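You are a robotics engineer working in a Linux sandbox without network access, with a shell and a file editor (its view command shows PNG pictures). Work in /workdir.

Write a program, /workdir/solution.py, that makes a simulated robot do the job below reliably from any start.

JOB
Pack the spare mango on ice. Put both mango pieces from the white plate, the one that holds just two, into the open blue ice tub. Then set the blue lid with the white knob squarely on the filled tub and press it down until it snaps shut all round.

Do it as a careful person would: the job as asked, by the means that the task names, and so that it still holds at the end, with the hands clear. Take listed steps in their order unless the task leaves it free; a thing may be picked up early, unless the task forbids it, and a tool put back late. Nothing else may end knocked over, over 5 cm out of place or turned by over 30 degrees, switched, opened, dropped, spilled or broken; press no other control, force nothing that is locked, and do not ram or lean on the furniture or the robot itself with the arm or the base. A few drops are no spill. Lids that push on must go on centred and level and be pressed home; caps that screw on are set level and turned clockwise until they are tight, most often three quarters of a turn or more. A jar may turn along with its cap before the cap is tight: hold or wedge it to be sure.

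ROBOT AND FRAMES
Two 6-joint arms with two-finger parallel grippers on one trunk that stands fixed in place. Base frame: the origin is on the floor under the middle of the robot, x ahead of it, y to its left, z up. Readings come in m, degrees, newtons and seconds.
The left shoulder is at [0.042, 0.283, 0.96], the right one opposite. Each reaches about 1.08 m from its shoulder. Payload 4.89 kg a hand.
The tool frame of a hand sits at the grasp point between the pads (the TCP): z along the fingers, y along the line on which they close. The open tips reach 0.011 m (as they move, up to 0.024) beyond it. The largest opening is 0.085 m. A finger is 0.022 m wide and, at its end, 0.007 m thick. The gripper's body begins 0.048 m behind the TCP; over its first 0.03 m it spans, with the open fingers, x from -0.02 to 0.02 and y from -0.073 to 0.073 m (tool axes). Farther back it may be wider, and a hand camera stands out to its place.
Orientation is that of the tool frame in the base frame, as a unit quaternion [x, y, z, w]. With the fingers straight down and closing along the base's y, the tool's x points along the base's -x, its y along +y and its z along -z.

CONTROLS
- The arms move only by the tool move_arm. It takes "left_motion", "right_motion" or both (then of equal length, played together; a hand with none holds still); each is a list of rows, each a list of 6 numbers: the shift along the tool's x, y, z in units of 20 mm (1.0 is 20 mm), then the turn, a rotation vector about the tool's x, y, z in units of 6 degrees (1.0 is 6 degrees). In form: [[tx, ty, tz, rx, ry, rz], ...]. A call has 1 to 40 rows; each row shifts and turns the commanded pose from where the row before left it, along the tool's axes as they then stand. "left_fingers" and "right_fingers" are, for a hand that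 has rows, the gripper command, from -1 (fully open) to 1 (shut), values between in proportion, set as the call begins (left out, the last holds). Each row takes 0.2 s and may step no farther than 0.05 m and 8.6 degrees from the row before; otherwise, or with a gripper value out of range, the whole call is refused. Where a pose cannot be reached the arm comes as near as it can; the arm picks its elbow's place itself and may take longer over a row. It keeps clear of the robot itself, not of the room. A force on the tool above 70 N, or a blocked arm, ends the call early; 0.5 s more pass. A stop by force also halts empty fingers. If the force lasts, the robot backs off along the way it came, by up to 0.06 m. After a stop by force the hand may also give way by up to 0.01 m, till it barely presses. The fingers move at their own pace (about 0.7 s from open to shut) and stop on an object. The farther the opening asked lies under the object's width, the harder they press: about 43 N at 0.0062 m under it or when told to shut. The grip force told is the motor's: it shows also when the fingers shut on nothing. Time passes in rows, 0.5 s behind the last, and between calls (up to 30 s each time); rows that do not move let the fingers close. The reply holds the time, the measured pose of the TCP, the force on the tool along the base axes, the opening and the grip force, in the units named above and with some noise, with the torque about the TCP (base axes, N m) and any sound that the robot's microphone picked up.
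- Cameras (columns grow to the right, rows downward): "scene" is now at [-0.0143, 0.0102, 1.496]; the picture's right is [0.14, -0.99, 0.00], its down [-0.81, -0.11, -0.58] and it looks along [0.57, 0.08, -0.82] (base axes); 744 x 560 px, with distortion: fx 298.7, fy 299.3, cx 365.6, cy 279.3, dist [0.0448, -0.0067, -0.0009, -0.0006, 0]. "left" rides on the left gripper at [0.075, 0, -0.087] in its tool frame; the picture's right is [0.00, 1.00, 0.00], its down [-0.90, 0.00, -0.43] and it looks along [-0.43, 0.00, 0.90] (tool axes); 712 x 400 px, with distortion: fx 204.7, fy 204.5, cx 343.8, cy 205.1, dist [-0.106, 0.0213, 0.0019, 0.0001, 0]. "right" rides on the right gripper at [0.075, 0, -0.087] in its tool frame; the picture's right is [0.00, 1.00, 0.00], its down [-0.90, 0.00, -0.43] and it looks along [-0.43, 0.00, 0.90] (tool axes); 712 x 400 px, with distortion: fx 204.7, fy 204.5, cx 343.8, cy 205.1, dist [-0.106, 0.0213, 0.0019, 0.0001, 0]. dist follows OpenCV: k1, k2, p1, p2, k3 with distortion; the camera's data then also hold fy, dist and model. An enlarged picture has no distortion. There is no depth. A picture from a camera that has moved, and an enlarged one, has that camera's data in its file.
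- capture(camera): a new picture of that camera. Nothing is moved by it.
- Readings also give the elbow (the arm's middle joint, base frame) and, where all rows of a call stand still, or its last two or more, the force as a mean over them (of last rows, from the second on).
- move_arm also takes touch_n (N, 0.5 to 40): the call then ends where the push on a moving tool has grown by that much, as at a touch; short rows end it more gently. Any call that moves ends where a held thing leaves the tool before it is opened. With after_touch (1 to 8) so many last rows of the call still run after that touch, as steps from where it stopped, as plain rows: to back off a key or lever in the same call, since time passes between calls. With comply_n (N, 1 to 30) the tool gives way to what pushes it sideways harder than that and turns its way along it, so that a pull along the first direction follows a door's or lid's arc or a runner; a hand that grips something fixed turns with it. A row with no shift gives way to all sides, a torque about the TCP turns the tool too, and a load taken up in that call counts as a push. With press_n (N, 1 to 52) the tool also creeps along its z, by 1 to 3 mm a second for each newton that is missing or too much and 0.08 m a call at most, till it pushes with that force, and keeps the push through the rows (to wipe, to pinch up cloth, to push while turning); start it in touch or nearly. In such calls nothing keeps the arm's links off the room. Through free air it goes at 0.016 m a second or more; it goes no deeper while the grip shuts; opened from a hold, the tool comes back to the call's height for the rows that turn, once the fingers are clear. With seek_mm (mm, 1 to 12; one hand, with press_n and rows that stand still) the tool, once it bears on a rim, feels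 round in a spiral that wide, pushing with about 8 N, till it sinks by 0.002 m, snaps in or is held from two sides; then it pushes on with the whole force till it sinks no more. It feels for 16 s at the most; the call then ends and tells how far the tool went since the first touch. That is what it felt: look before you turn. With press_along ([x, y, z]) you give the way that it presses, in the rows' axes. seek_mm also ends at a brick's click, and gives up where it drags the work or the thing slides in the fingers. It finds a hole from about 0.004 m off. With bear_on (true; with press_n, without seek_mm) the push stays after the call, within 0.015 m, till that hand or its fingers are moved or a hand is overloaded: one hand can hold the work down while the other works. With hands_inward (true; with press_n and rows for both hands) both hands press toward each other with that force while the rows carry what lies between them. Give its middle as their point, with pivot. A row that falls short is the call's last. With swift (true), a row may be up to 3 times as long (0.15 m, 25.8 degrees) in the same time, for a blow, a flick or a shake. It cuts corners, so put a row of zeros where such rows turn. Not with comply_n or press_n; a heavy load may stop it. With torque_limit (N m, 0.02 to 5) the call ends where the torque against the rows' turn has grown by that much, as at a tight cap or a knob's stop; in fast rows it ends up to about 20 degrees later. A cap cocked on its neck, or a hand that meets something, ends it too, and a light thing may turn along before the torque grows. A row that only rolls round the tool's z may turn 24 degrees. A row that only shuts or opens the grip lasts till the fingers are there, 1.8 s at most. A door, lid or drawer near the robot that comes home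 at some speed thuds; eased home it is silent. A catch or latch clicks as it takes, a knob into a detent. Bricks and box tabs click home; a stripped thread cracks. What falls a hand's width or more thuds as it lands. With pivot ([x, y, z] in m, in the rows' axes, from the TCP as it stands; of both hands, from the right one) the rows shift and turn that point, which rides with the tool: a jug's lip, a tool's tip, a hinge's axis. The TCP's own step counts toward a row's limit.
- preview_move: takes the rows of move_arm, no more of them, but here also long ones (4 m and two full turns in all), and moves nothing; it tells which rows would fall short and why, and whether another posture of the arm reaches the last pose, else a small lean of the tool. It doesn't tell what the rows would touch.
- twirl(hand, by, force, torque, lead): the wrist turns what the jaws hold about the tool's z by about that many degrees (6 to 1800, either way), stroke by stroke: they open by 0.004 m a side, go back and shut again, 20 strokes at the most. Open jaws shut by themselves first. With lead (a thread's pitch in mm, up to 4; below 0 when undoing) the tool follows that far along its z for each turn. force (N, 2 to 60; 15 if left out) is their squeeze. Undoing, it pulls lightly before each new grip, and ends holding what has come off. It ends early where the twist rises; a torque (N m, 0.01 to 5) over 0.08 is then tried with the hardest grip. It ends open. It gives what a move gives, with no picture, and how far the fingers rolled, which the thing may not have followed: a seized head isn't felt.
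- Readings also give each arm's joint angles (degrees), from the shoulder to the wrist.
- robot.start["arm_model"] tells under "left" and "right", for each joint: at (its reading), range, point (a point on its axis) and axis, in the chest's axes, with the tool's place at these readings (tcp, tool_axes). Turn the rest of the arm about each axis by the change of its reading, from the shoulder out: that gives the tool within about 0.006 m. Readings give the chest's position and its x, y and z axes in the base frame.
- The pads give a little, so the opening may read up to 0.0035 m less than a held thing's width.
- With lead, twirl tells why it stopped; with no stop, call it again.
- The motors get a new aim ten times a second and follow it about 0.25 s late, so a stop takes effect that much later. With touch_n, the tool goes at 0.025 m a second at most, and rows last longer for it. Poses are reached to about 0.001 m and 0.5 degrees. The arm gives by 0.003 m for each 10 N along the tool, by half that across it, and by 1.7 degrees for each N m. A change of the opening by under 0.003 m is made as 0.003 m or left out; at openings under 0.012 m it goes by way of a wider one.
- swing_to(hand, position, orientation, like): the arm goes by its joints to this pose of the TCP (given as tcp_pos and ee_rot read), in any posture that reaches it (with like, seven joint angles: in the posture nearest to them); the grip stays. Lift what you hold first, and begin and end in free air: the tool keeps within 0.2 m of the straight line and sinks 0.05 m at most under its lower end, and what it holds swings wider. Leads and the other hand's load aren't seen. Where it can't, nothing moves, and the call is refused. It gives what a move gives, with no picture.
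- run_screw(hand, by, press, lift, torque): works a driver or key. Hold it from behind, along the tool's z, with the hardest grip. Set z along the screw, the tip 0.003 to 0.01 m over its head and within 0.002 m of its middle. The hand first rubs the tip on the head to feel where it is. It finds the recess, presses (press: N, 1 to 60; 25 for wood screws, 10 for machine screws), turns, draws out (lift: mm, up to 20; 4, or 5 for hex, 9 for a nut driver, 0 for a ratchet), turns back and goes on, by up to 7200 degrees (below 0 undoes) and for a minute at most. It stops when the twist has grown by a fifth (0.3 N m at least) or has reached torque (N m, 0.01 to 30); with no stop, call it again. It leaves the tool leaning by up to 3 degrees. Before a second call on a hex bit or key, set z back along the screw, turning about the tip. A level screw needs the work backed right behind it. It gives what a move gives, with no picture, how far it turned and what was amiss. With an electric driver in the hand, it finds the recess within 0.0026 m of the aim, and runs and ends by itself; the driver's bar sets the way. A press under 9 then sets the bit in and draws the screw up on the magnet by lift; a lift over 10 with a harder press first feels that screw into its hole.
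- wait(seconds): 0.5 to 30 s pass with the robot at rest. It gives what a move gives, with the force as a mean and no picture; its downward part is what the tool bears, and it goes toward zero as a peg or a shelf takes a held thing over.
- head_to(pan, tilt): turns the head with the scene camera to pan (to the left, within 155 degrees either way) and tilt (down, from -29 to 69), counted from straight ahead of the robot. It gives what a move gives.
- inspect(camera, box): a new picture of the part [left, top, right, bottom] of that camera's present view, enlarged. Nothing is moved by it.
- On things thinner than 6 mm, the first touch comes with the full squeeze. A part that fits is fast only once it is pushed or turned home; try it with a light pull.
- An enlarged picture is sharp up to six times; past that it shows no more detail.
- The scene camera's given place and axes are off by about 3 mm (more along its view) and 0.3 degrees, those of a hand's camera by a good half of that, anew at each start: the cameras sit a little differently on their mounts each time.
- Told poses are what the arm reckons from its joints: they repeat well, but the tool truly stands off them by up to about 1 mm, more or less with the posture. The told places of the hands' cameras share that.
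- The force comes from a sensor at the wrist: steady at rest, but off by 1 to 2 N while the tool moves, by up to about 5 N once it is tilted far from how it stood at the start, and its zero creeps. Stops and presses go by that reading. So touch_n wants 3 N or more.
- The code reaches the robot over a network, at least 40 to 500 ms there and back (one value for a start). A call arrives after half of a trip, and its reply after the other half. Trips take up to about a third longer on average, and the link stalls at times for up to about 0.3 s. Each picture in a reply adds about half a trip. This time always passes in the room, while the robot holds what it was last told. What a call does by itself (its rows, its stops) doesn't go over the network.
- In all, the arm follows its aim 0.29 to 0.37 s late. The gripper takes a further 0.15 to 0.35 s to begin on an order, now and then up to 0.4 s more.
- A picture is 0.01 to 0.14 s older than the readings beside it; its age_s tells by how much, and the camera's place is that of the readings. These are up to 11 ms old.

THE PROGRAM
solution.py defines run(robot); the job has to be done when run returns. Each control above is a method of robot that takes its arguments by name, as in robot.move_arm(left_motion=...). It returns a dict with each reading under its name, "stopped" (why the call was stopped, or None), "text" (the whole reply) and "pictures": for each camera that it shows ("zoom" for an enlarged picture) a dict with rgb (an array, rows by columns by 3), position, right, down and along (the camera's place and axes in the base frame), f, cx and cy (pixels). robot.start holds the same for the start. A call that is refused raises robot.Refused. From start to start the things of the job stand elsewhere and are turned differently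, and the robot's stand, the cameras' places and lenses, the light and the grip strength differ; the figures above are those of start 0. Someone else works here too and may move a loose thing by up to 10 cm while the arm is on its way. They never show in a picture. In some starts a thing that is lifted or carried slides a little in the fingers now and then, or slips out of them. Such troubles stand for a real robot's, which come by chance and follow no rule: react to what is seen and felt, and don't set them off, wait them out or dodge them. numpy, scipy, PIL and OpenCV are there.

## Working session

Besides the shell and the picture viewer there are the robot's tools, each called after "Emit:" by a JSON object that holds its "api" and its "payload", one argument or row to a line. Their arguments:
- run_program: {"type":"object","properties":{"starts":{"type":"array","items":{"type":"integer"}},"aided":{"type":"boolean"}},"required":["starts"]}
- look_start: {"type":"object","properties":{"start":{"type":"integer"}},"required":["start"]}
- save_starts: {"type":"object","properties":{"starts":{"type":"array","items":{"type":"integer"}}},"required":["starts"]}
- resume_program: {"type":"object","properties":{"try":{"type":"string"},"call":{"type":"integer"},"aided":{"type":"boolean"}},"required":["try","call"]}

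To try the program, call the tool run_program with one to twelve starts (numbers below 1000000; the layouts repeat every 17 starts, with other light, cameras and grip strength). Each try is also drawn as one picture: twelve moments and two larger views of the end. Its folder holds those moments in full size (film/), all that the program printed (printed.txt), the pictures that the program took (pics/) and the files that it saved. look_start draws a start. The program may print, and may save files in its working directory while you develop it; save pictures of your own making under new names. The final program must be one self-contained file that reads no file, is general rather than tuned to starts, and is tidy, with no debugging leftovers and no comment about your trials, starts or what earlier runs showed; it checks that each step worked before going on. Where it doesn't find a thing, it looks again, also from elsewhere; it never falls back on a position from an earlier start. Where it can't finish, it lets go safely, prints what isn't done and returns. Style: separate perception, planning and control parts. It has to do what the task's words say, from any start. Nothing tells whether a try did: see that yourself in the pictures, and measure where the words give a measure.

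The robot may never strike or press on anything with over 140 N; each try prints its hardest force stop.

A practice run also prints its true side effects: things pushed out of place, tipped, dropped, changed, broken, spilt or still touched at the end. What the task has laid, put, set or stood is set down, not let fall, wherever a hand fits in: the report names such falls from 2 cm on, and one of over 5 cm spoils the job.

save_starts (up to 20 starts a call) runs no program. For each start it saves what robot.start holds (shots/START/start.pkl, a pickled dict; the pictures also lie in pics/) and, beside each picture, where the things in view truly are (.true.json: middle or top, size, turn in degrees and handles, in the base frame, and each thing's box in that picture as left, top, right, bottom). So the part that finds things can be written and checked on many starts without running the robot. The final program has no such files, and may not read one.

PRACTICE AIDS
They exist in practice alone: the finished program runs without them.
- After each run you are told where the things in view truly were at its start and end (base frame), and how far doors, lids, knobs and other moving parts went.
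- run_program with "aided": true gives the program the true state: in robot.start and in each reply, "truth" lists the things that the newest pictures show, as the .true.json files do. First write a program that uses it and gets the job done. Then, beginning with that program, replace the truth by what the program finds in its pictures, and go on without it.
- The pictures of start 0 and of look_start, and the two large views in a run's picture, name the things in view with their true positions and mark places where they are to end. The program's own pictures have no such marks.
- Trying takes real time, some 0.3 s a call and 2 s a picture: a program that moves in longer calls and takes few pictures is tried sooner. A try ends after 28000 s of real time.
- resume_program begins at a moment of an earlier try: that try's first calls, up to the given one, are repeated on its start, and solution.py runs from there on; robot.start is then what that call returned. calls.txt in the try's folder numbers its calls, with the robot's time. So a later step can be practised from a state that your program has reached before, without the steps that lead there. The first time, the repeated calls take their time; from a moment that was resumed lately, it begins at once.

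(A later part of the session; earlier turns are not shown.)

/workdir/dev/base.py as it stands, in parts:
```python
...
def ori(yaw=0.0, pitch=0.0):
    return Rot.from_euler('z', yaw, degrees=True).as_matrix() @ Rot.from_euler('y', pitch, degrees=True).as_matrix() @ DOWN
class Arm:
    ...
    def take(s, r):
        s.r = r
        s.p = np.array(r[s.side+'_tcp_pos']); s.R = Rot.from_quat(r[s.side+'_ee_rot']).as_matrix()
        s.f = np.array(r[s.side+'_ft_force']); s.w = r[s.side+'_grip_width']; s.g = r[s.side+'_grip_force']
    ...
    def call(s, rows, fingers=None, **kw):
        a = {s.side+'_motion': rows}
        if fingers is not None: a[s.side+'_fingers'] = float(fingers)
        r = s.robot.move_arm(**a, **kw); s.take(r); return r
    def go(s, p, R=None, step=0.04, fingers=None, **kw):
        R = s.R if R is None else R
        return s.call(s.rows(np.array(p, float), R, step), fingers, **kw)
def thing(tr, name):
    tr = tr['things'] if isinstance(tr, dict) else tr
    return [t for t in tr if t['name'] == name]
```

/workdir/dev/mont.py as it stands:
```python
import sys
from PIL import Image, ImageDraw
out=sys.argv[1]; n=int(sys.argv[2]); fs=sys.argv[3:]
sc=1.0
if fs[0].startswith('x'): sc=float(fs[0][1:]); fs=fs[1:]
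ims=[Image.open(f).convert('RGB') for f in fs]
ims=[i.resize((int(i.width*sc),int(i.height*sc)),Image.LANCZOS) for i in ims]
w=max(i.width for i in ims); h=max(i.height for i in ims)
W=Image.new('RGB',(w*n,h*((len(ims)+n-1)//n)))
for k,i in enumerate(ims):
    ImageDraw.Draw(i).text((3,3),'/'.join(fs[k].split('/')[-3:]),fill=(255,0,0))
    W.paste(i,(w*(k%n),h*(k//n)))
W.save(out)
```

View /workdir/pics/a.png

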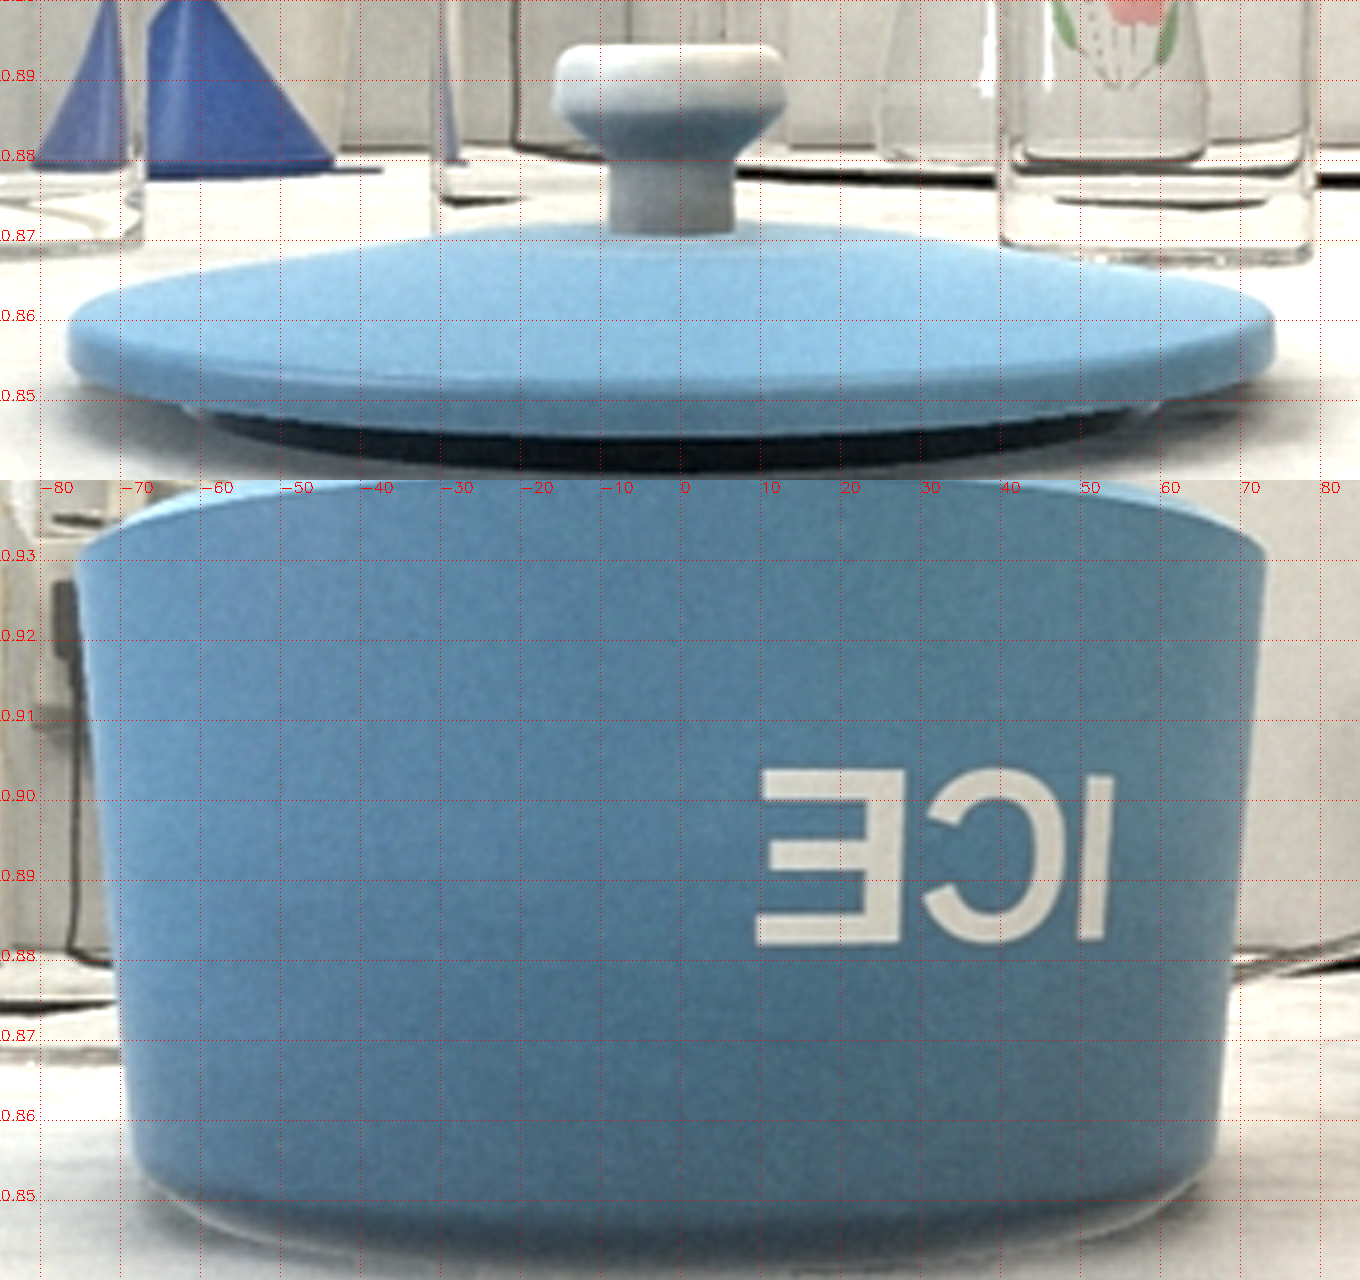

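```bash
cd /workdir; cat dev/base.py > solution.py; cat >> solution.py <<'E'
def cmd(w): return 1 - w/0.0425
Z=[[0]*6]
def show(tag, A):
    r=A.r
    extra=[l for l in r['text'].split('\n') if not l.startswith(('left','right','chest','head','clock'))]
    print(tag, 't',r['clock'],'p',A.p,'F',A.f,'T',r[A.side+'_torque'],'w',A.w,'g',A.g,'stop',r['stopped'],extra, [k for k in r if not k.startswith(('left','right','chest','head','clock','text','stopped','truth','pictures'))])
def run(robot):
    tr = robot.start['truth']
    tub = np.array(thing(tr,'ice tub')[0]['centre']); lid = np.array(thing(tr,'ice tub lid')[0]['centre'])
    ms = [np.array(t['centre']) for t in thing(tr,'mango piece') if t['centre'][2]<0.9]
    L, R = Arm(robot,'left'), Arm(robot,'right')
    for k,m in enumerate(ms):
        O = ori(-90 if k==0 else -110)
        L.go([m[0],m[1],0.96],O,fingers=cmd(0.052)); show('above',L)
        robot.capture(camera='left')
        L.go([m[0],m[1],0.884],O,step=0.02,touch_n=5); show('down',L)
        robot.inspect(camera='left', box=[224,140,464,320])
        w=0.040
        while w>0.015:
            L.call(Z*3,cmd(w)); show('close %.4f'%w,L)
            if L.g>3: break
            w-=0.003
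        L.take(robot.wait(seconds=1)); show('wait',L)
        robot.inspect(camera='left', box=[224,140,464,320])
        L.go([m[0],m[1],0.97],O,step=0.02); show('up',L)
        r=robot.inspect(camera='left', box=[224,140,464,320]); print(thing(r['truth'],'mango piece'))
        t=tub+[0,-0.024 if k==0 else 0.024,0]
        O=ori(-90)
        L.go([t[0],t[1],0.97],O,step=0.03); show('over',L)
        robot.capture(camera='left')
        L.go([t[0],t[1],0.92],O,step=0.02); show('in',L)
        L.go([t[0],t[1],0.903],O,step=0.002,touch_n=3); show('set',L)
        r=robot.capture(camera='left'); print(thing(r['truth'],'mango piece'))
        L.call(Z*3,cmd(0.045)); show('open',L)
        L.go([t[0],t[1],1.0],O,step=0.02); show('out',L)
        r=robot.inspect(camera='left', box=[224,100,464,280]); print(r['truth'])
    L.go([0.45,0.3,1.1],ori())
    O=ori()
    R.go([lid[0],lid[1],0.96],O,fingers=cmd(0.06)); show('above',R)
    R.go([lid[0],lid[1],0.897],O,step=0.02,touch_n=5); show('down',R)
    robot.capture(camera='right')
    R.call(Z*3,1); show('shut',R)
    R.go([lid[0],lid[1],1.0],O,step=0.02); show('up',R)
    r=robot.capture(camera='right'); print(thing(r['truth'],'ice tub lid'))
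    R.go([tub[0],tub[1],1.0],O,step=0.03); show('over',R)
    r=robot.capture(camera='right'); print(thing(r['truth'],'ice tub lid'))
    robot.inspect(camera='scene', box=[350,160,474,253])
    R.go([tub[0],tub[1],0.985],O,step=0.02); show('near',R)
    R.go([tub[0],tub[1],0.96],O,step=0.002,touch_n=4); show('touch',R)
    r=robot.inspect(camera='scene', box=[350,160,474,253]); print(thing(r['truth'],'ice tub lid'))
    for n in (8,15,22,30,40,50):
        R.call(Z*6,press_n=n); show('press %d'%n,R)
        r=robot.inspect(camera='scene', box=[350,160,474,253]); print(thing(r['truth'],'ice tub lid'))
    R.call(Z*3,cmd(0.06)); show('open',R)
    R.go([tub[0],tub[1],1.06],O,step=0.02); show('up',R)
    r=robot.inspect(camera='scene', box=[350,160,474,253]); print(r['truth'])
E
```

```text
(no output)
```

Emit:
{"api": "run_program", "payload": {
  "starts": [0],
  "aided": true
}}

```text
start 0: the program ran to its end; ended at 113 s after 70 calls; force stops 0; side effects: none; picture: runs/003_start0/film.png
truly, at the start (base frame, m): mango piece middle [0.658, 0.151, 0.867], turned -91.0 degrees; ice tub middle [0.633, -0.029, 0.888], turned -113.0 degrees; mango piece middle [0.66, 0.21, 0.867], turned -90.0 degrees; side plate middle [0.66, 0.18, 0.86], turned -90.0 degrees; ice tub lid middle [0.66, -0.25, 0.871], turned -90.0 degrees; mango piece middle [0.945, 0.282, 1.126], turned -67.0 degrees; spoon middle [0.815, 0.34, 0.859], turned -84.0 degrees; tea strainer middle [0.835, 0.125, 0.874], turned 78.0 degrees
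truly, at the end (base frame, m): mango piece middle [0.64, -0.054, 0.891], turned -85.0 degrees; ice tub middle [0.635, -0.028, 0.888], turned -113.0 degrees; mango piece middle [0.637, -0.005, 0.891], turned -87.0 degrees; ice tub lid middle [0.635, -0.028, 0.943], turned -90.0 degrees; ice cube middle [0.597, -0.025, 0.87], turned 175.0 degrees; ice cube middle [0.667, -0.009, 0.87], turned 31.0 degrees; drinking glass middle [0.835, -0.03, 0.912], turned -90.0 degrees; drinking glass middle [0.825, -0.15, 0.912], turned -70.0 degrees; side plate middle [0.66, 0.18, 0.86], turned -90.0 degrees; tea strainer middle [0.835, 0.125, 0.874], turned 78.0 degrees; drinking glass middle [0.84, -0.27, 0.912], turned -50.0 degrees; spoon middle [0.815, 0.34, 0.859], turned -84.0 degrees; blender speed dial middle [0.895, 0.3, 0.936], turned to 0.0 degrees (shut 0.0, open 120.0)
truly, parts that move: blender speed dial turns from 0 (shut) to 120 (open) degrees: 0 at the start, 0 to 0 on the way, 0 at the end; pulse button slides from 0 (shut) to 3 (open) mm: -0 at the start, -0 to -0 on the way, -0 at the end; left counter cupboard door turns from 0 (shut) to 108 (open) degrees: 0 at the start, 0 to 0 on the way, 0 at the end; right counter cupboard door turns from 0 (shut) to 108 (open) degrees: 0 at the start, 0 to 0 on the way, 0 at the end
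-4.9 -3.8 51.1] T [-0.26, 0.37, 0.02] w 0.0292 g 43.2 stop None [] []
[{'name': 'ice tub lid', 'centre': [0.634, -0.029, 0.943], 'size': [0.146, 0.146, 0.042], 'yaw': -90.0, 'tilt': 0, 'foot_top_z': [0.922, 0.964], 'handles': [[0.634, -0.029, 0.956]]}]
open t 110.6 p [ 0.6351 -0.0284  0.9645] F [-0.3  0.6  0.6] T [-0.08, -0.04, 0.0] w 0.0605 g 0.0 stop None [] []
up t 112.6 p [ 0.6323 -0.0296  1.0345] F [ 0.1 -0.3 -0.6] T [0.04, 0.02, -0.02] w 0.0605 g 0.0 stop None [] []
[{'name': 'mango piece', 'centre': [0.64, -0.054, 0.891], 'size': [0.042, 0.03, 0.022], 'yaw': -85.0, 'tilt': 4, 'foot_top_z': [0.878, 0.903]}, {'name': 'ice tub', 'centre': [0.635, -0.028, 0.888], 'size': [0.144, 0.14, 0.076], 'yaw': -113.0, 'tilt': 0, 'foot_top_z': [0.85, 0.926]}, {'name': 'mango piece', 'centre': [0.637, -0.005, 0.891], 'size': [0.042, 0.03, 0.022], 'yaw': -87.0, 'tilt': 6, 'foot_top_z': [0.878, 0.905]}, {'name': 'ice tub lid', 'centre': [0.635, -0.028, 0.943], 'size': [0.146, 0.146, 0.042], 'yaw': -90.0, 'tilt': 0, 'foot_top_z': [0.922, 0.964], 'handles': [[0.635, -0.028, 0.956]]}, {'name': 'ice cube', 'centre': [0.597, -0.025, 0.87], 'size': [0.023, 0.023, 0.022], 'yaw': 175.0, 'tilt': 0, 'foot_top_z': [0.859, 0.881]}, {'name': 'ice cube', 'centre': [0.667, -0.009, 0.87], 'size': [0.023, 0.023, 0.022], 'yaw': 31.0, 'tilt': 0, 'foot_top_z': [0.859, 0.881]}, {'name': 'drinking glass', 'centre': [0.835, -0.03, 0.912], 'size': [0.068, 0.066, 0.125], 'yaw': -90.0, 'tilt': 0, 'foot_top_z': [0.85, 0.975]}, {'name': 'drinking glass', 'centre': [0.825, -0.15, 0.912], 'size': [0.068, 0.066, 0.125], 'yaw': -70.0, 'tilt': 0, 'foot_top_z': [0.85, 0.975]}, {'name': 'side plate', 'centre': [0.66, 0.18, 0.86], 'size': [0.2, 0.197, 0.02], 'yaw': -90.0, 'tilt': 0, 'foot_top_z': [0.85, 0.87]}, {'name':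 'tea strainer', 'centre': [0.835, 0.125, 0.874], 'size': [0.184, 0.065, 0.047], 'yaw': 78.0, 'tilt': 0, 'foot_top_z': [0.85, 0.897], 'handles': [[0.827, 0.086, 0.864]]}, {'name': 'drinking glass', 'centre': [0.84, -0.27, 0.912], 'size': [0.068, 0.066, 0.125], 'yaw': -50.0, 'tilt': 0, 'foot_top_z': [0.85, 0.975]}, {'name': 'spoon', 'centre': [0.815, 0.34, 0.859], 'size': [0.189, 0.039, 0.018], 'yaw': -84.0, 'tilt': 0, 'foot_top_z': [0.85, 0.868], 'handles': [[0.812, 0.366, 0.858]]}, {'name': 'blender speed dial', 'centre': [0.895, 0.3, 0.936], 'handles': [[0.884, 0.3, 0.936]], 'moves': 'turns', 'axis': [1.0, 0.0, 0.0], 'pivot': [0.906, 0.3, 0.936], 'now': 0.0, 'shut_open': [0.0, 120.0]}]
```

```bash
cd /workdir/runs/003_start0; python3 - <<'E'
import ast
for l in open('printed.txt'):
    if l.startswith('[{'):
        print('      ',[(t['name'],t['centre'],t['yaw'],t['tilt']) for t in ast.literal_eval(l) if t['name'] in('mango piece','ice tub lid','ice tub') and t['centre'][0]<0.8])
    else: print(l.strip().replace('stop None [] []',''))
E
ls pics/*.png | tr '\n' ' '
```

```text
above t 3.5 p [0.6581 0.1509 0.9598] F [0.5 0.6 0.3] T [-0.12, 0.07, -0.01] w 0.0524 g 0.0 
down t 8.0 p [0.6581 0.1511 0.8843] F [ 0.6 -1.   0.4] T [0.14, 0.07, -0.03] w 0.0524 g 0.1 
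close 0.0400 t 10.5 p [0.658  0.1511 0.8844] F [ 0.4 -0.7 -0.1] T [0.09, 0.04, -0.03] w 0.0405 g 0.1 
close 0.0370 t 12.1 p [0.658  0.1511 0.8844] F [ 0.8 -1.1  0.3] T [0.14, 0.09, -0.02] w 0.0373 g 0.0 
close 0.0340 t 14.4 p [0.658  0.1511 0.8844] F [ 0.8 -1.1  0. ] T [0.15, 0.1, -0.03] w 0.0343 g 0.1 
close 0.0310 t 15.9 p [0.658  0.1511 0.8844] F [ 0.5 -1.1  0.3] T [0.14, 0.05, -0.04] w 0.0313 g 0.0 
close 0.0280 t 17.5 p [0.6581 0.1511 0.8846] F [ 0.6 -0.9  0.3] T [0.14, 0.05, -0.03] w 0.0281 g 6.0 
wait t 19.4 p [0.6581 0.1511 0.8846] F [ 0.7 -1.   0.7] T [0.15, 0.07, -0.03] w 0.0281 g 5.6 
up t 21.9 p [0.6578 0.1511 0.9696] F [-0.8 -0.5 -1.2] T [0.05, -0.13, -0.02] w 0.0281 g 5.8 
       [('mango piece', [0.659, 0.151, 0.952], -92.0, 12), ('mango piece', [0.66, 0.21, 0.867], -90.0, 2)]
over t 24.8 p [ 0.633  -0.0536  0.9709] F [-0.2 -0.3 -0.9] T [0.02, -0.04, -0.02] w 0.0281 g 5.5 
in t 26.9 p [ 0.6336 -0.0523  0.92  ] F [-0.1 -1.   0.1] T [0.13, 0.0, 0.0] w 0.0281 g 5.8 
set t 29.8 p [ 0.6331 -0.0538  0.9066] F [ 0.6 -1.   0.3] T [0.12, 0.07, -0.01] w 0.0275 g 4.6 stop stopped in row 9 (left hand): the force on the tool changed by as much as was asked; the commanded pose now lies on the row's line, as far along as the tool got ["stopped in row 9 (left hand): the force on the tool changed by as much as was asked; the commanded pose now lies on the row's line, as far along as the tool got"] []
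       [('mango piece', [0.635, -0.053, 0.892], -86.0, 11), ('mango piece', [0.66, 0.21, 0.867], -90.0, 2)]
open t 32.5 p [ 0.6332 -0.0538  0.9069] F [ 0.7 -1.1  0.6] T [0.13, 0.08, -0.01] w 0.0448 g 0.0 
out t 34.5 p [ 0.6332 -0.0519  1.0001] F [-0.1  0.2 -0.8] T [-0.05, -0.03, -0.02] w 0.0448 g 0.1 
       [('mango piece', [0.638, -0.054, 0.891], -84.0, 6), ('ice tub', [0.633, -0.029, 0.888], -113.0, 0), ('mango piece', [0.66, 0.21, 0.867], -90.0, 2), ('ice tub lid', [0.66, -0.25, 0.871], -90.0, 0)]
above t 37.4 p [0.6597 0.2104 0.961 ] F [-0.5 -0.6 -0.3] T [0.07, -0.1, -0.01] w 0.0521 g 0.0 
down t 42.0 p [0.6598 0.2096 0.8836] F [ 0.3 -0.8 -0.5] T [0.07, 0.03, -0.02] w 0.0521 g 0.0 
close 0.0400 t 44.5 p [0.6597 0.2096 0.8837] F [ 0.4 -1.  -0.3] T [0.11, 0.04, -0.01] w 0.04 g 0.2 
close 0.0370 t 46.1 p [0.6596 0.2096 0.8837] F [ 0.3 -0.6 -0.3] T [0.05, 0.03, -0.01] w 0.0367 g 0.2 
close 0.0340 t 47.7 p [0.6597 0.2096 0.8837] F [ 0.2 -0.9  0.1] T [0.09, 0.03, -0.02] w 0.034 g 0.1 
close 0.0310 t 49.3 p [0.6596 0.2095 0.8837] F [-0.2 -0.2  0.1] T [0.02, -0.04, -0.02] w 0.0308 g 0.1 
close 0.0280 t 51.1 p [0.6593 0.2096 0.8844] F [-0.5  0.   2.6] T [0.0, 0.03, -0.01] w 0.0281 g 3.3 
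wait t 52.9 p [0.6593 0.2096 0.8843] F [-0.3 -0.3  2.5] T [0.02, 0.02, -0.01] w 0.0281 g 3.8 
up t 55.4 p [0.6609 0.2099 0.969 ] F [ 0.5 -1.1 -1.1] T [0.14, 0.06, -0.02] w 0.0281 g 3.2 
       [('mango piece', [0.638, -0.054, 0.891], -84.0, 6), ('mango piece', [0.66, 0.209, 0.952], -102.0, 13)]
over t 58.5 p [ 0.6324 -0.0048  0.9696] F [ 0. -1.  0.] T [0.11, -0.02, -0.02] w 0.0281 g 3.6 
in t 60.6 p [ 0.6333 -0.0049  0.9205] F [ 0.6 -0.2  0. ] T [0.02, 0.07, -0.01] w 0.0281 g 3.5 
set t 63.2 p [ 0.6336 -0.0052  0.9084] F [ 0.2 -0.7  0. ] T [0.07, 0.02, 0.0] w 0.0281 g 3.8 stop stopped in row 9 (left hand): the force on the tool changed by as much as was asked; the commanded pose now lies on the row's line, as far along as the tool got ["stopped in row 9 (left hand): the force on the tool changed by as much as was asked; the commanded pose now lies on the row's line, as far along as the tool got"] []
       [('mango piece', [0.638, -0.054, 0.891], -84.0, 6), ('mango piece', [0.634, -0.006, 0.893], -84.0, 13)]
open t 65.7 p [ 0.6335 -0.0051  0.9086] F [-0.2 -0.3  0.3] T [0.02, -0.03, -0.01] w 0.0448 g 0.1 
out t 67.7 p [ 0.6331 -0.0056  1.0005] F [ 0.3 -1.3  0.5] T [0.16, 0.03, -0.02] w 0.0448 g 0.0 
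       [('mango piece', [0.638, -0.054, 0.891], -84.0, 6), ('ice tub', [0.633, -0.029, 0.888], -113.0, 0), ('mango piece', [0.635, -0.006, 0.891], -87.0, 6), ('ice tub lid', [0.66, -0.25, 0.871], -90.0, 0)]
above t 74.4 p [ 0.6604 -0.2495  0.9599] F [ 0.7 -0.1 -0.1] T [0.01, 0.08, 0.02] w 0.0605 g 0.1 
down t 77.9 p [ 0.66   -0.2496  0.8974] F [0.4 0.5 0.4] T [-0.06, 0.06, 0.02] w 0.0605 g 0.0 
shut t 80.6 p [ 0.66   -0.2496  0.8976] F [0.1 0.5 0.9] T [-0.1, 0.02, 0.0] w 0.0292 g 42.9 
up t 82.8 p [ 0.6594 -0.2504  1.0001] F [ 0.3  0.2 -1.1] T [-0.03, 0.04, -0.02] w 0.0292 g 42.4 
       [('ice tub lid', [0.659, -0.25, 0.974], -90.0, 0)]
over t 85.9 p [ 0.6335 -0.029   1.0004] F [ 0.7 -0.5 -0.4] T [0.08, 0.08, 0.0] w 0.0292 g 42.6 
       [('ice tub lid', [0.633, -0.029, 0.974], -90.0, 0)]
near t 88.2 p [ 0.6332 -0.0291  0.9854] F [ 0.  -0.2  0.3] T [0.02, -0.01, 0.01] w 0.0292 g 43.1 
touch t 90.9 p [ 0.6336 -0.0291  0.9712] F [-0.1  0.3  1.2] T [-0.08, 0.0, 0.01] w 0.0292 g 42.6 stop stopped in row 9 (right hand): the force on the tool changed by as much as was asked; the commanded pose now lies on the row's line, as far along as the tool got ["stopped in row 9 (right hand): the force on the tool changed by as much as was asked; the commanded pose now lies on the row's line, as far along as the tool got"] []
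       [('ice tub lid', [0.633, -0.029, 0.945], -90.0, 0)]
press 8 t 93.6 p [ 0.6338 -0.0289  0.9711] F [0.  0.3 7.1] T [-0.12, 0.09, 0.01] w 0.0292 g 42.6 
       [('ice tub lid', [0.633, -0.029, 0.945], -90.0, 0)]
press 15 t 96.3 p [ 0.6337 -0.0289  0.971 ] F [ 0.8  0.1 14.8] T [-0.12, 0.08, 0.0] w 0.0292 g 42.9 
       [('ice tub lid', [0.633, -0.029, 0.944], -90.0, 0)]
press 22 t 99.0 p [ 0.6337 -0.0288  0.9709] F [-0.2 -0.6 20.9] T [-0.15, 0.07, 0.01] w 0.0292 g 42.7 
       [('ice tub lid', [0.633, -0.029, 0.944], -90.0, 0)]
press 30 t 101.8 p [ 0.6333 -0.0291  0.9699] F [-5.4 -2.8 30.4] T [-0.12, 0.04, 0.01] w 0.0292 g 42.3 stop None ['heard: snap'] ['heard']
       [('ice tub lid', [0.633, -0.029, 0.943], -90.0, 0)]
press 40 t 104.5 p [ 0.6342 -0.0289  0.9645] F [-3.5 -2.9 39. ] T [-0.19, 0.24, 0.01] w 0.0292 g 42.7 
       [('ice tub lid', [0.633, -0.029, 0.943], -90.0, 0)]
press 50 t 107.2 p [ 0.6344 -0.0287  0.9644] F [-4.9 -3.8 51.1] T [-0.26, 0.37, 0.02] w 0.0292 g 43.2 
       [('ice tub lid', [0.634, -0.029, 0.943], -90.0, 0)]
open t 110.6 p [ 0.6351 -0.0284  0.9645] F [-0.3  0.6  0.6] T [-0.08, -0.04, 0.0] w 0.0605 g 0.0 
up t 112.6 p [ 0.6323 -0.0296  1.0345] F [ 0.1 -0.3 -0.6] T [0.04, 0.02, -0.02] w 0.0605 g 0.0 
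       [('mango piece', [0.64, -0.054, 0.891], -85.0, 4), ('ice tub', [0.635, -0.028, 0.888], -113.0, 0), ('mango piece', [0.637, -0.005, 0.891], -87.0, 6), ('ice tub lid', [0.635, -0.028, 0.943], -90.0, 0)]
pics/000_left.png pics/000_right.png pics/000_scene.png pics/002_left.png pics/005_zoom.png pics/014_zoom.png pics/016_zoom.png pics/019_left.png pics/022_left.png pics/026_zoom.png pics/029_left.png pics/031_zoom.png pics/040_zoom.png pics/042_zoom.png pics/045_left.png pics/048_left.png pics/052_zoom.png pics/058_right.png pics/061_right.png pics/064_right.png pics/065_zoom.png pics/069_zoom.png pics/072_zoom.png pics/074_zoom.png pics/077_zoom.png pics/079_zoom.png pics/082_zoom.png pics/084_zoom.png pics/088_zoom.png 
```

```bash
cd /workdir; P=runs/003_start0/pics; python3 dev/mont.py pics/a.png 3 x0.8 $P/002_left.png $P/005_zoom.png $P/016_zoom.png $P/019_left.png $P/026_zoom.png $P/040_zoom.png $P/045_left.png $P/052_zoom.png $P/058_right.png $P/061_right.png $P/064_right.png;  python3 dev/mont.py pics/b.png 3 x0.8 $P/069_zoom.png $P/079_zoom.png $P/088_zoom.png
```

```text
(no output)
```

View /workdir/pics/a.png

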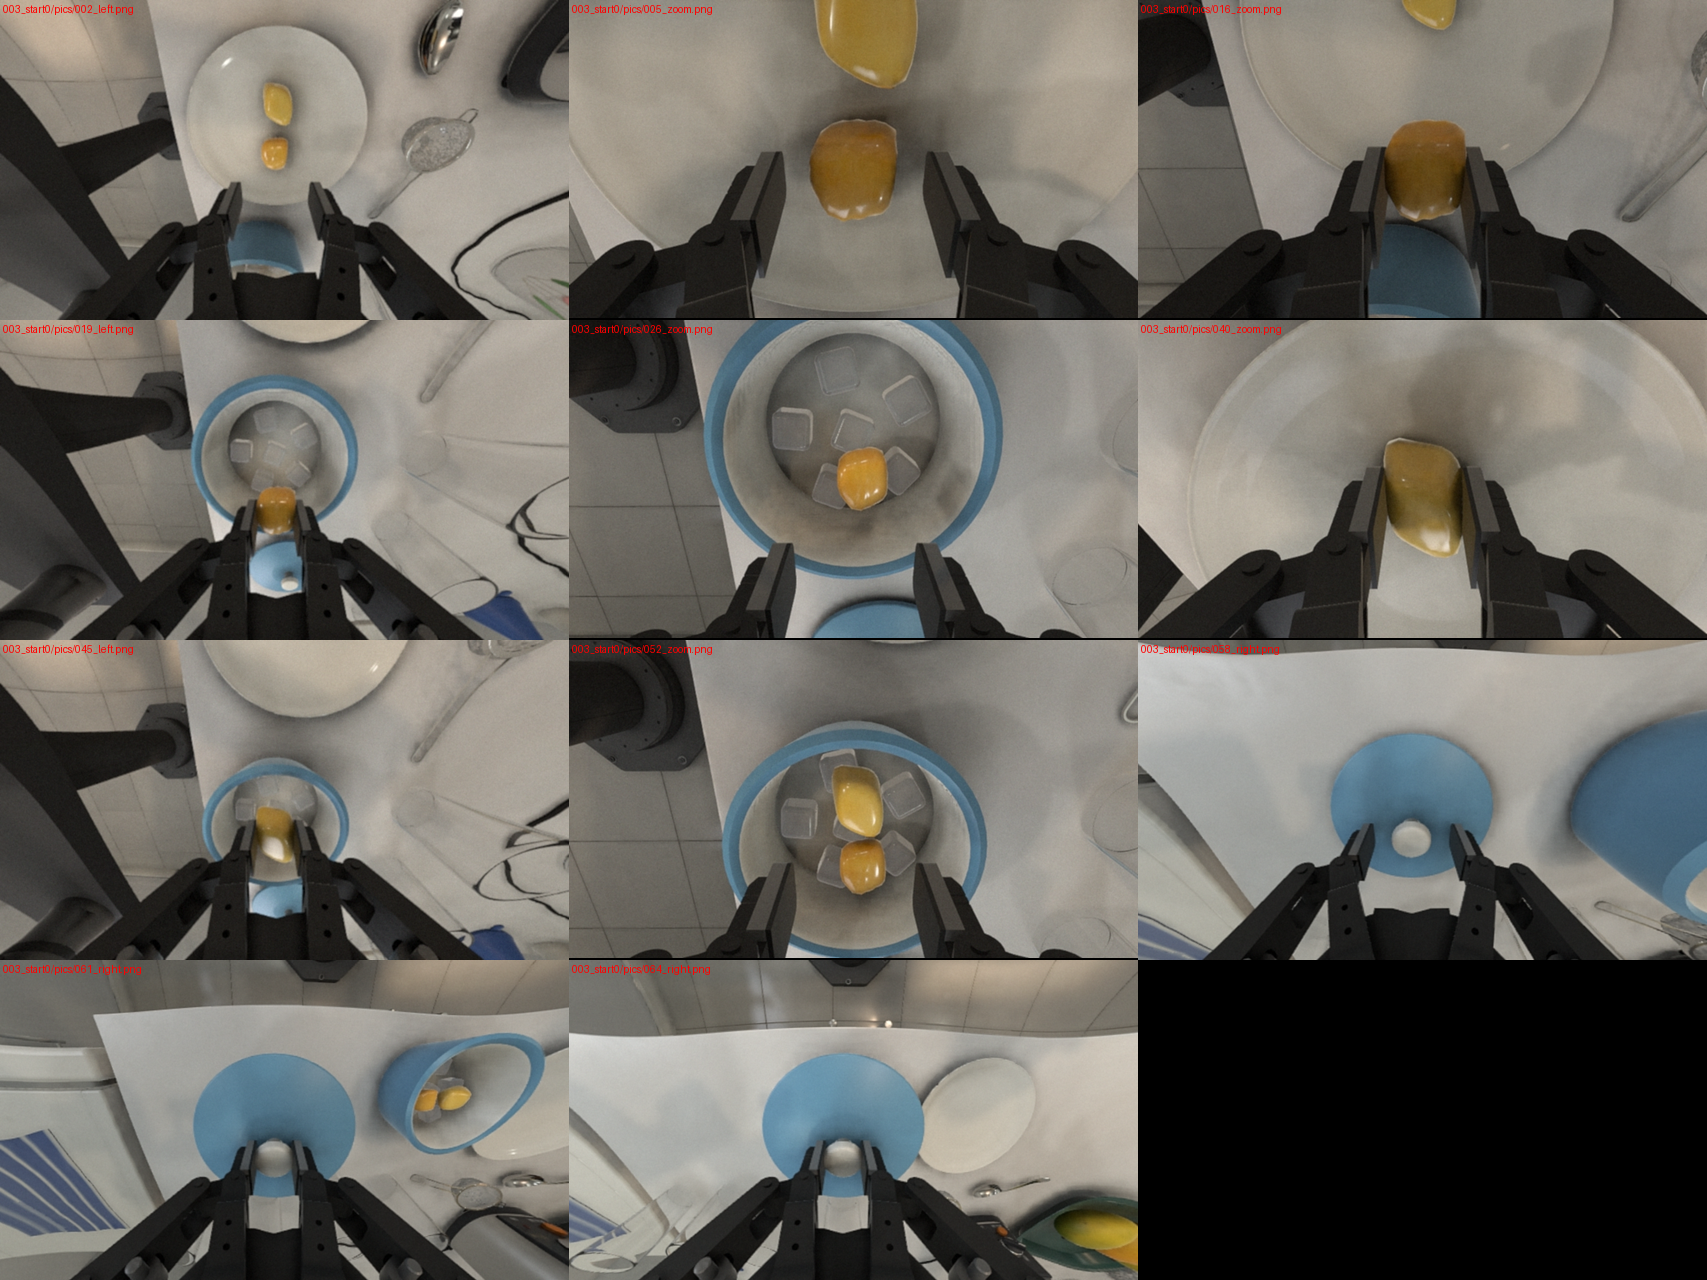

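View /workdir/pics/b.png

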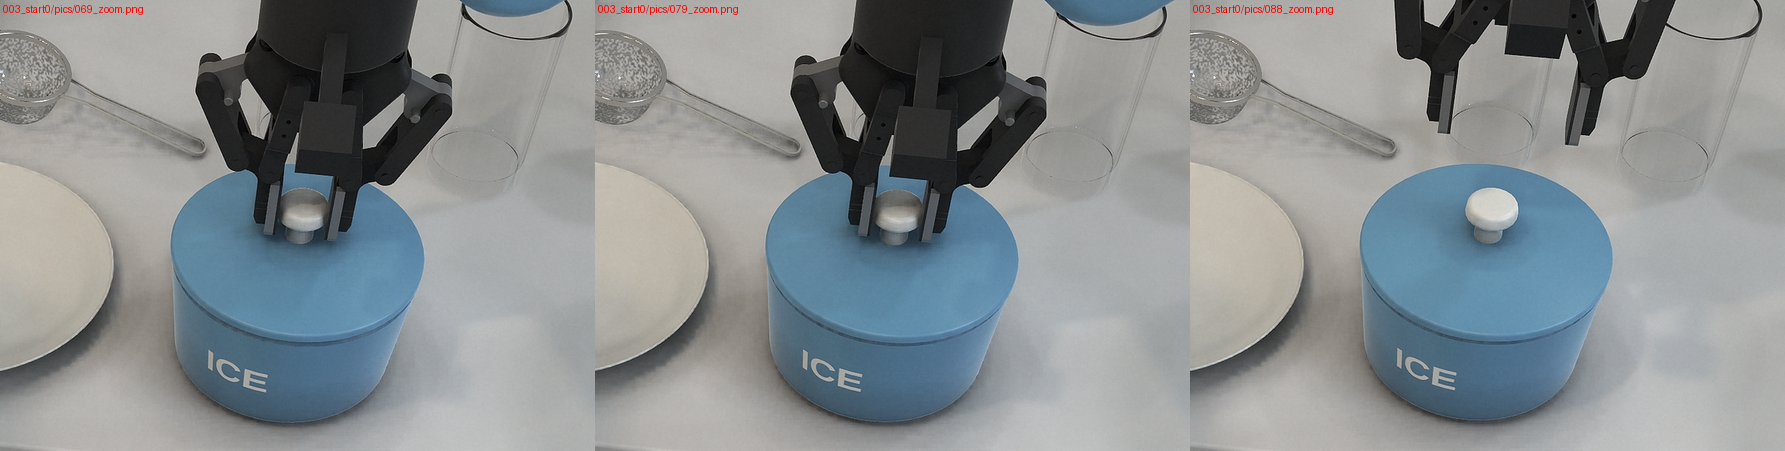

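```bash
cd /workdir; cat >> dev/base.py <<'E'
def cmd(w): return 1 - w/0.0425
Z=[[0]*6]
def show(tag, A):
    r=A.r
    print(tag, 't',r['clock'],'p',A.p,'F',A.f,'T',r[A.side+'_torque'],'w',A.w,'g',A.g,(r['stopped'] or '')[:90],r.get('heard',''))
def brief(r, names=('mango piece','ice tub lid','ice tub')):
    print('      ',[(t['name'],t['centre'],t['yaw'],t['tilt']) for t in r['truth'] if t['name'] in names and t['centre'][2]<1.08])
E
cat dev/base.py > solution.py; cat >> solution.py <<'E'
def run(robot):
    tr = robot.start['truth']
    tub = np.array(thing(tr,'ice tub')[0]['centre']); lid = np.array(thing(tr,'ice tub lid')[0]['centre'])
    ms = [np.array(t['centre']) for t in thing(tr,'mango piece') if t['centre'][2]<0.9]
    L, R = Arm(robot,'left'), Arm(robot,'right')
    for k,m in enumerate(ms):
        O = ori(-90 if k==0 else -105)
        L.go([m[0],m[1],0.96],O,fingers=cmd(0.052)); show('above',L)
        L.go([m[0],m[1],0.89],O,step=0.02); show('down',L)
        L.go([m[0],m[1],0.87],O,step=0.002,touch_n=3); show('touch',L)
        L.go([m[0],m[1],0.8855],O,step=0.02); show('down',L)
        for w in ([31,30,29.5,29,28.5,28,27.5] if k==0 else [31,30,29,28,27,26,25,24]):
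            L.call(Z*1,cmd(0.035))
            L.call(Z*1,cmd(w/1000)); show('close %.1f'%w,L)
        L.call(Z*1,cmd(0.05))
        L.go([m[0],m[1],0.96],O)
        r=robot.inspect(camera='left', box=[274,100,414,240]); brief(r)
    L.go([0.45,0.3,1.1],ori())
    O=ori()
    R.go([lid[0],lid[1],0.96],O,fingers=cmd(0.06)); show('above',R)
    R.go([lid[0],lid[1],0.895],O,step=0.02,touch_n=5); show('down',R)
    R.call(Z*3,1); show('shut',R)
    R.go([lid[0],lid[1],0.99],O,step=0.02); show('up',R)
    R.go([tub[0],tub[1],0.99],O,step=0.03); show('over',R)
    for d in ([0,0],[0.002,0],[0.004,0],[0.007,0],[0,0.002],[0,0.004],[0,0.007],[0,0]):
        r=robot.capture(camera='scene'); brief(r,('ice tub lid','ice tub'))
        tub=np.array(thing(r['truth'],'ice tub')[0]['centre']); lid=np.array(thing(r['truth'],'ice tub lid')[0]['centre'])
        t=R.p[:2]+tub[:2]-lid[:2]+d
        R.go([*t,0.982],O,step=0.02)
        R.go([*t,0.96],O,step=0.002,touch_n=4); show('touch %s'%d,R)
        R.call(Z*3,press_n=7); show('press',R)
        r=robot.capture(camera='scene'); brief(r,('ice tub lid','ice tub'))
        if d!=[0,0] or R.r['clock']<200 and k<5:
            R.go([*R.p[:2],0.99],O,step=0.01)
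        k+=1
    R.go([*t,0.96],O,step=0.002,touch_n=4); show('touch',R)
    for n in (20,26,32,38,45):
        R.call(Z*3,press_n=n); show('press %d'%n,R)
        if 'heard' in R.r: break
    R.call(Z*3,cmd(0.06)); show('open',R)
    R.go([*t,1.01],O,step=0.02); show('up',R)
    R.call(Z*3,1)
    r=robot.capture(camera='scene'); brief(r,('ice tub lid','ice tub'))
    tub=np.array(thing(r['truth'],'ice tub')[0]['centre'])
    for a in (0,90,180,270):
        q=tub[:2]+0.058*np.array([np.cos(np.radians(a)),np.sin(np.radians(a))])
        R.go([*q,1.0],O); R.go([*q,0.97],O); R.go([*q,0.945],O,step=0.002,touch_n=4); show('rim touch',R)
        R.call(Z*3,press_n=30); show('rim press',R)
        R.go([*q,1.0],O)
    R.go([tub[0],tub[1],1.06],O,step=0.02); show('up',R)
    r=robot.capture(camera='scene'); brief(r)
E
```

```text
(no output)
```

Emit:
{"api": "run_program", "payload": {
  "starts": [0],
  "aided": true
}}

```text
start 0: the program ran to its end; ended at 200 s after 126 calls; force stops 0; side effects: bowl mango broken; picture: runs/004_start0/film.png
truly, at the start (base frame, m): mango piece middle [0.658, 0.151, 0.867], turned -91.0 degrees; ice tub middle [0.633, -0.029, 0.888], turned -113.0 degrees; mango piece middle [0.66, 0.21, 0.867], turned -90.0 degrees; side plate middle [0.66, 0.18, 0.86], turned -90.0 degrees; ice tub lid middle [0.66, -0.25, 0.871], turned -90.0 degrees; mango piece middle [0.945, 0.282, 1.126], turned -67.0 degrees; spoon middle [0.815, 0.34, 0.859], turned -84.0 degrees; tea strainer middle [0.835, 0.125, 0.874], turned 78.0 degrees
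truly, at the end (base frame, m): mango piece middle [0.659, 0.152, 0.867], turned -91.0 degrees; ice tub middle [0.637, -0.023, 0.888], turned -112.0 degrees; mango piece middle [0.661, 0.211, 0.867], turned -104.0 degrees; ice tub lid middle [0.637, -0.023, 0.943], turned -90.0 degrees; drinking glass middle [0.835, -0.03, 0.912], turned -90.0 degrees; drinking glass middle [0.825, -0.15, 0.912], turned -70.0 degrees; side plate middle [0.66, 0.18, 0.86], turned -90.0 degrees; tea strainer middle [0.835, 0.125, 0.874], turned 78.0 degrees; drinking glass middle [0.84, -0.27, 0.912], turned -50.0 degrees; spoon middle [0.815, 0.34, 0.859], turned -84.0 degrees; blender speed dial middle [0.895, 0.3, 0.936], turned to 0.0 degrees (shut 0.0, open 120.0); mango piece middle [0.945, 0.282, 1.126], turned -67.0 degrees
truly, parts that move: blender speed dial turns from 0 (shut) to 120 (open) degrees: 0 at the start, 0 to 0 on the way, 0 at the end; left counter cupboard door turns from 0 (shut) to 108 (open) degrees: 0 at the start, 0 to 0 on the way, 0 at the end; right counter cupboard door turns from 0 (shut) to 108 (open) degrees: 0 at the start, 0 to 0 on the way, 0 at the end; pulse button slides from 0 (shut) to 3 (open) mm: -0 at the start, -0 to -0 on the way, -0 at the end
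.6] T [0.03, -0.01, -0.01] w 0.0292 g 42.7 stopped in row 10 (right hand): the force on the tool changed by as much as was asked; the 
press t 151.6 p [ 0.6356 -0.0236  0.9683] F [-0.9 -0.2  5. ] T [0.1, 0.0, 0.0] w 0.0292 g 42.8  
       [('ice tub', [0.635, -0.023, 0.888], -112.0, 0), ('ice tub lid', [0.636, -0.023, 0.945], -90.0, 0)]
touch t 153.6 p [ 0.6357 -0.0235  0.9685] F [-0.2  0.3  0.6] T [0.06, 0.01, 0.01] w 0.0292 g 43.1 stopped in row 3 (right hand): the force on the tool changed by as much as was asked; the  
press 20 t 155.2 p [ 0.6355 -0.0234  0.9681] F [-2.  -0.7 17.6] T [0.02, 0.1, 0.0] w 0.0292 g 43.0  
press 26 t 156.8 p [ 0.6349 -0.0234  0.9671] F [-4.7  0.3 23.8] T [-0.01, 0.1, 0.0] w 0.0292 g 42.7  snap
open t 159.4 p [ 0.6358 -0.0235  0.9673] F [0.4 0.7 0.1] T [-0.11, 0.05, 0.0] w 0.0605 g 0.0  
up t 161.0 p [ 0.635  -0.0238  0.9979] F [ 0.   0.7 -0.4] T [-0.09, 0.0, -0.03] w 0.0605 g 0.0  
       [('ice tub', [0.636, -0.023, 0.888], -112.0, 0), ('ice tub lid', [0.636, -0.023, 0.943], -90.0, 0)]
rim touch t 169.2 p [ 0.6936 -0.0232  0.9586] F [0.6 0.1 0.3] T [-0.01, 0.09, 0.0] w 0.0 g 28.9 stopped in row 9 (right hand): the force on the tool changed by as much as was asked; the  
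rim press t 170.8 p [ 0.6938 -0.0234  0.9583] F [-2.7 -2.  26.3] T [-0.13, 0.36, 0.04] w 0.0 g 32.9  
rim touch t 177.4 p [0.6362 0.0354 0.9588] F [1.  0.3 1.4] T [-0.04, 0.14, 0.01] w 0.0 g 27.7 stopped in row 8 (right hand): the force on the tool changed by as much as was asked; the  
rim press t 179.0 p [0.6362 0.0361 0.9586] F [-2.4 -1.7 27.6] T [-0.09, 0.34, -0.01] w 0.0 g 33.1  
rim touch t 185.7 p [ 0.5785 -0.0229  0.9587] F [0.2 0.9 0.6] T [-0.12, 0.0, -0.01] w 0.0 g 28.3 stopped in row 8 (right hand): the force on the tool changed by as much as was asked; the  
rim press t 187.3 p [ 0.5784 -0.0229  0.9584] F [-4.2 -2.1 27.2] T [-0.18, 0.21, -0.02] w 0.0 g 33.2  
rim touch t 194.1 p [ 0.6368 -0.0806  0.9588] F [ 0.2 -0.1  1.1] T [0.0, 0.05, 0.01] w 0.0 g 28.0 stopped in row 9 (right hand): the force on the tool changed by as much as was asked; the  
rim press t 195.6 p [ 0.6369 -0.0807  0.9585] F [-3.9 -2.8 29.1] T [-0.05, 0.28, 0.07] w 0.0 g 32.8  
up t 199.0 p [ 0.6358 -0.023   1.0607] F [ 0.1  0.5 -0.5] T [-0.06, 0.02, -0.01] w 0.0 g 28.7  
       [('mango piece', [0.659, 0.152, 0.867], -91.0, 13), ('ice tub', [0.637, -0.023, 0.888], -112.0, 0), ('mango piece', [0.661, 0.211, 0.867], -104.0, 4), ('ice tub lid', [0.637, -0.023, 0.943], -90.0, 0)]
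```

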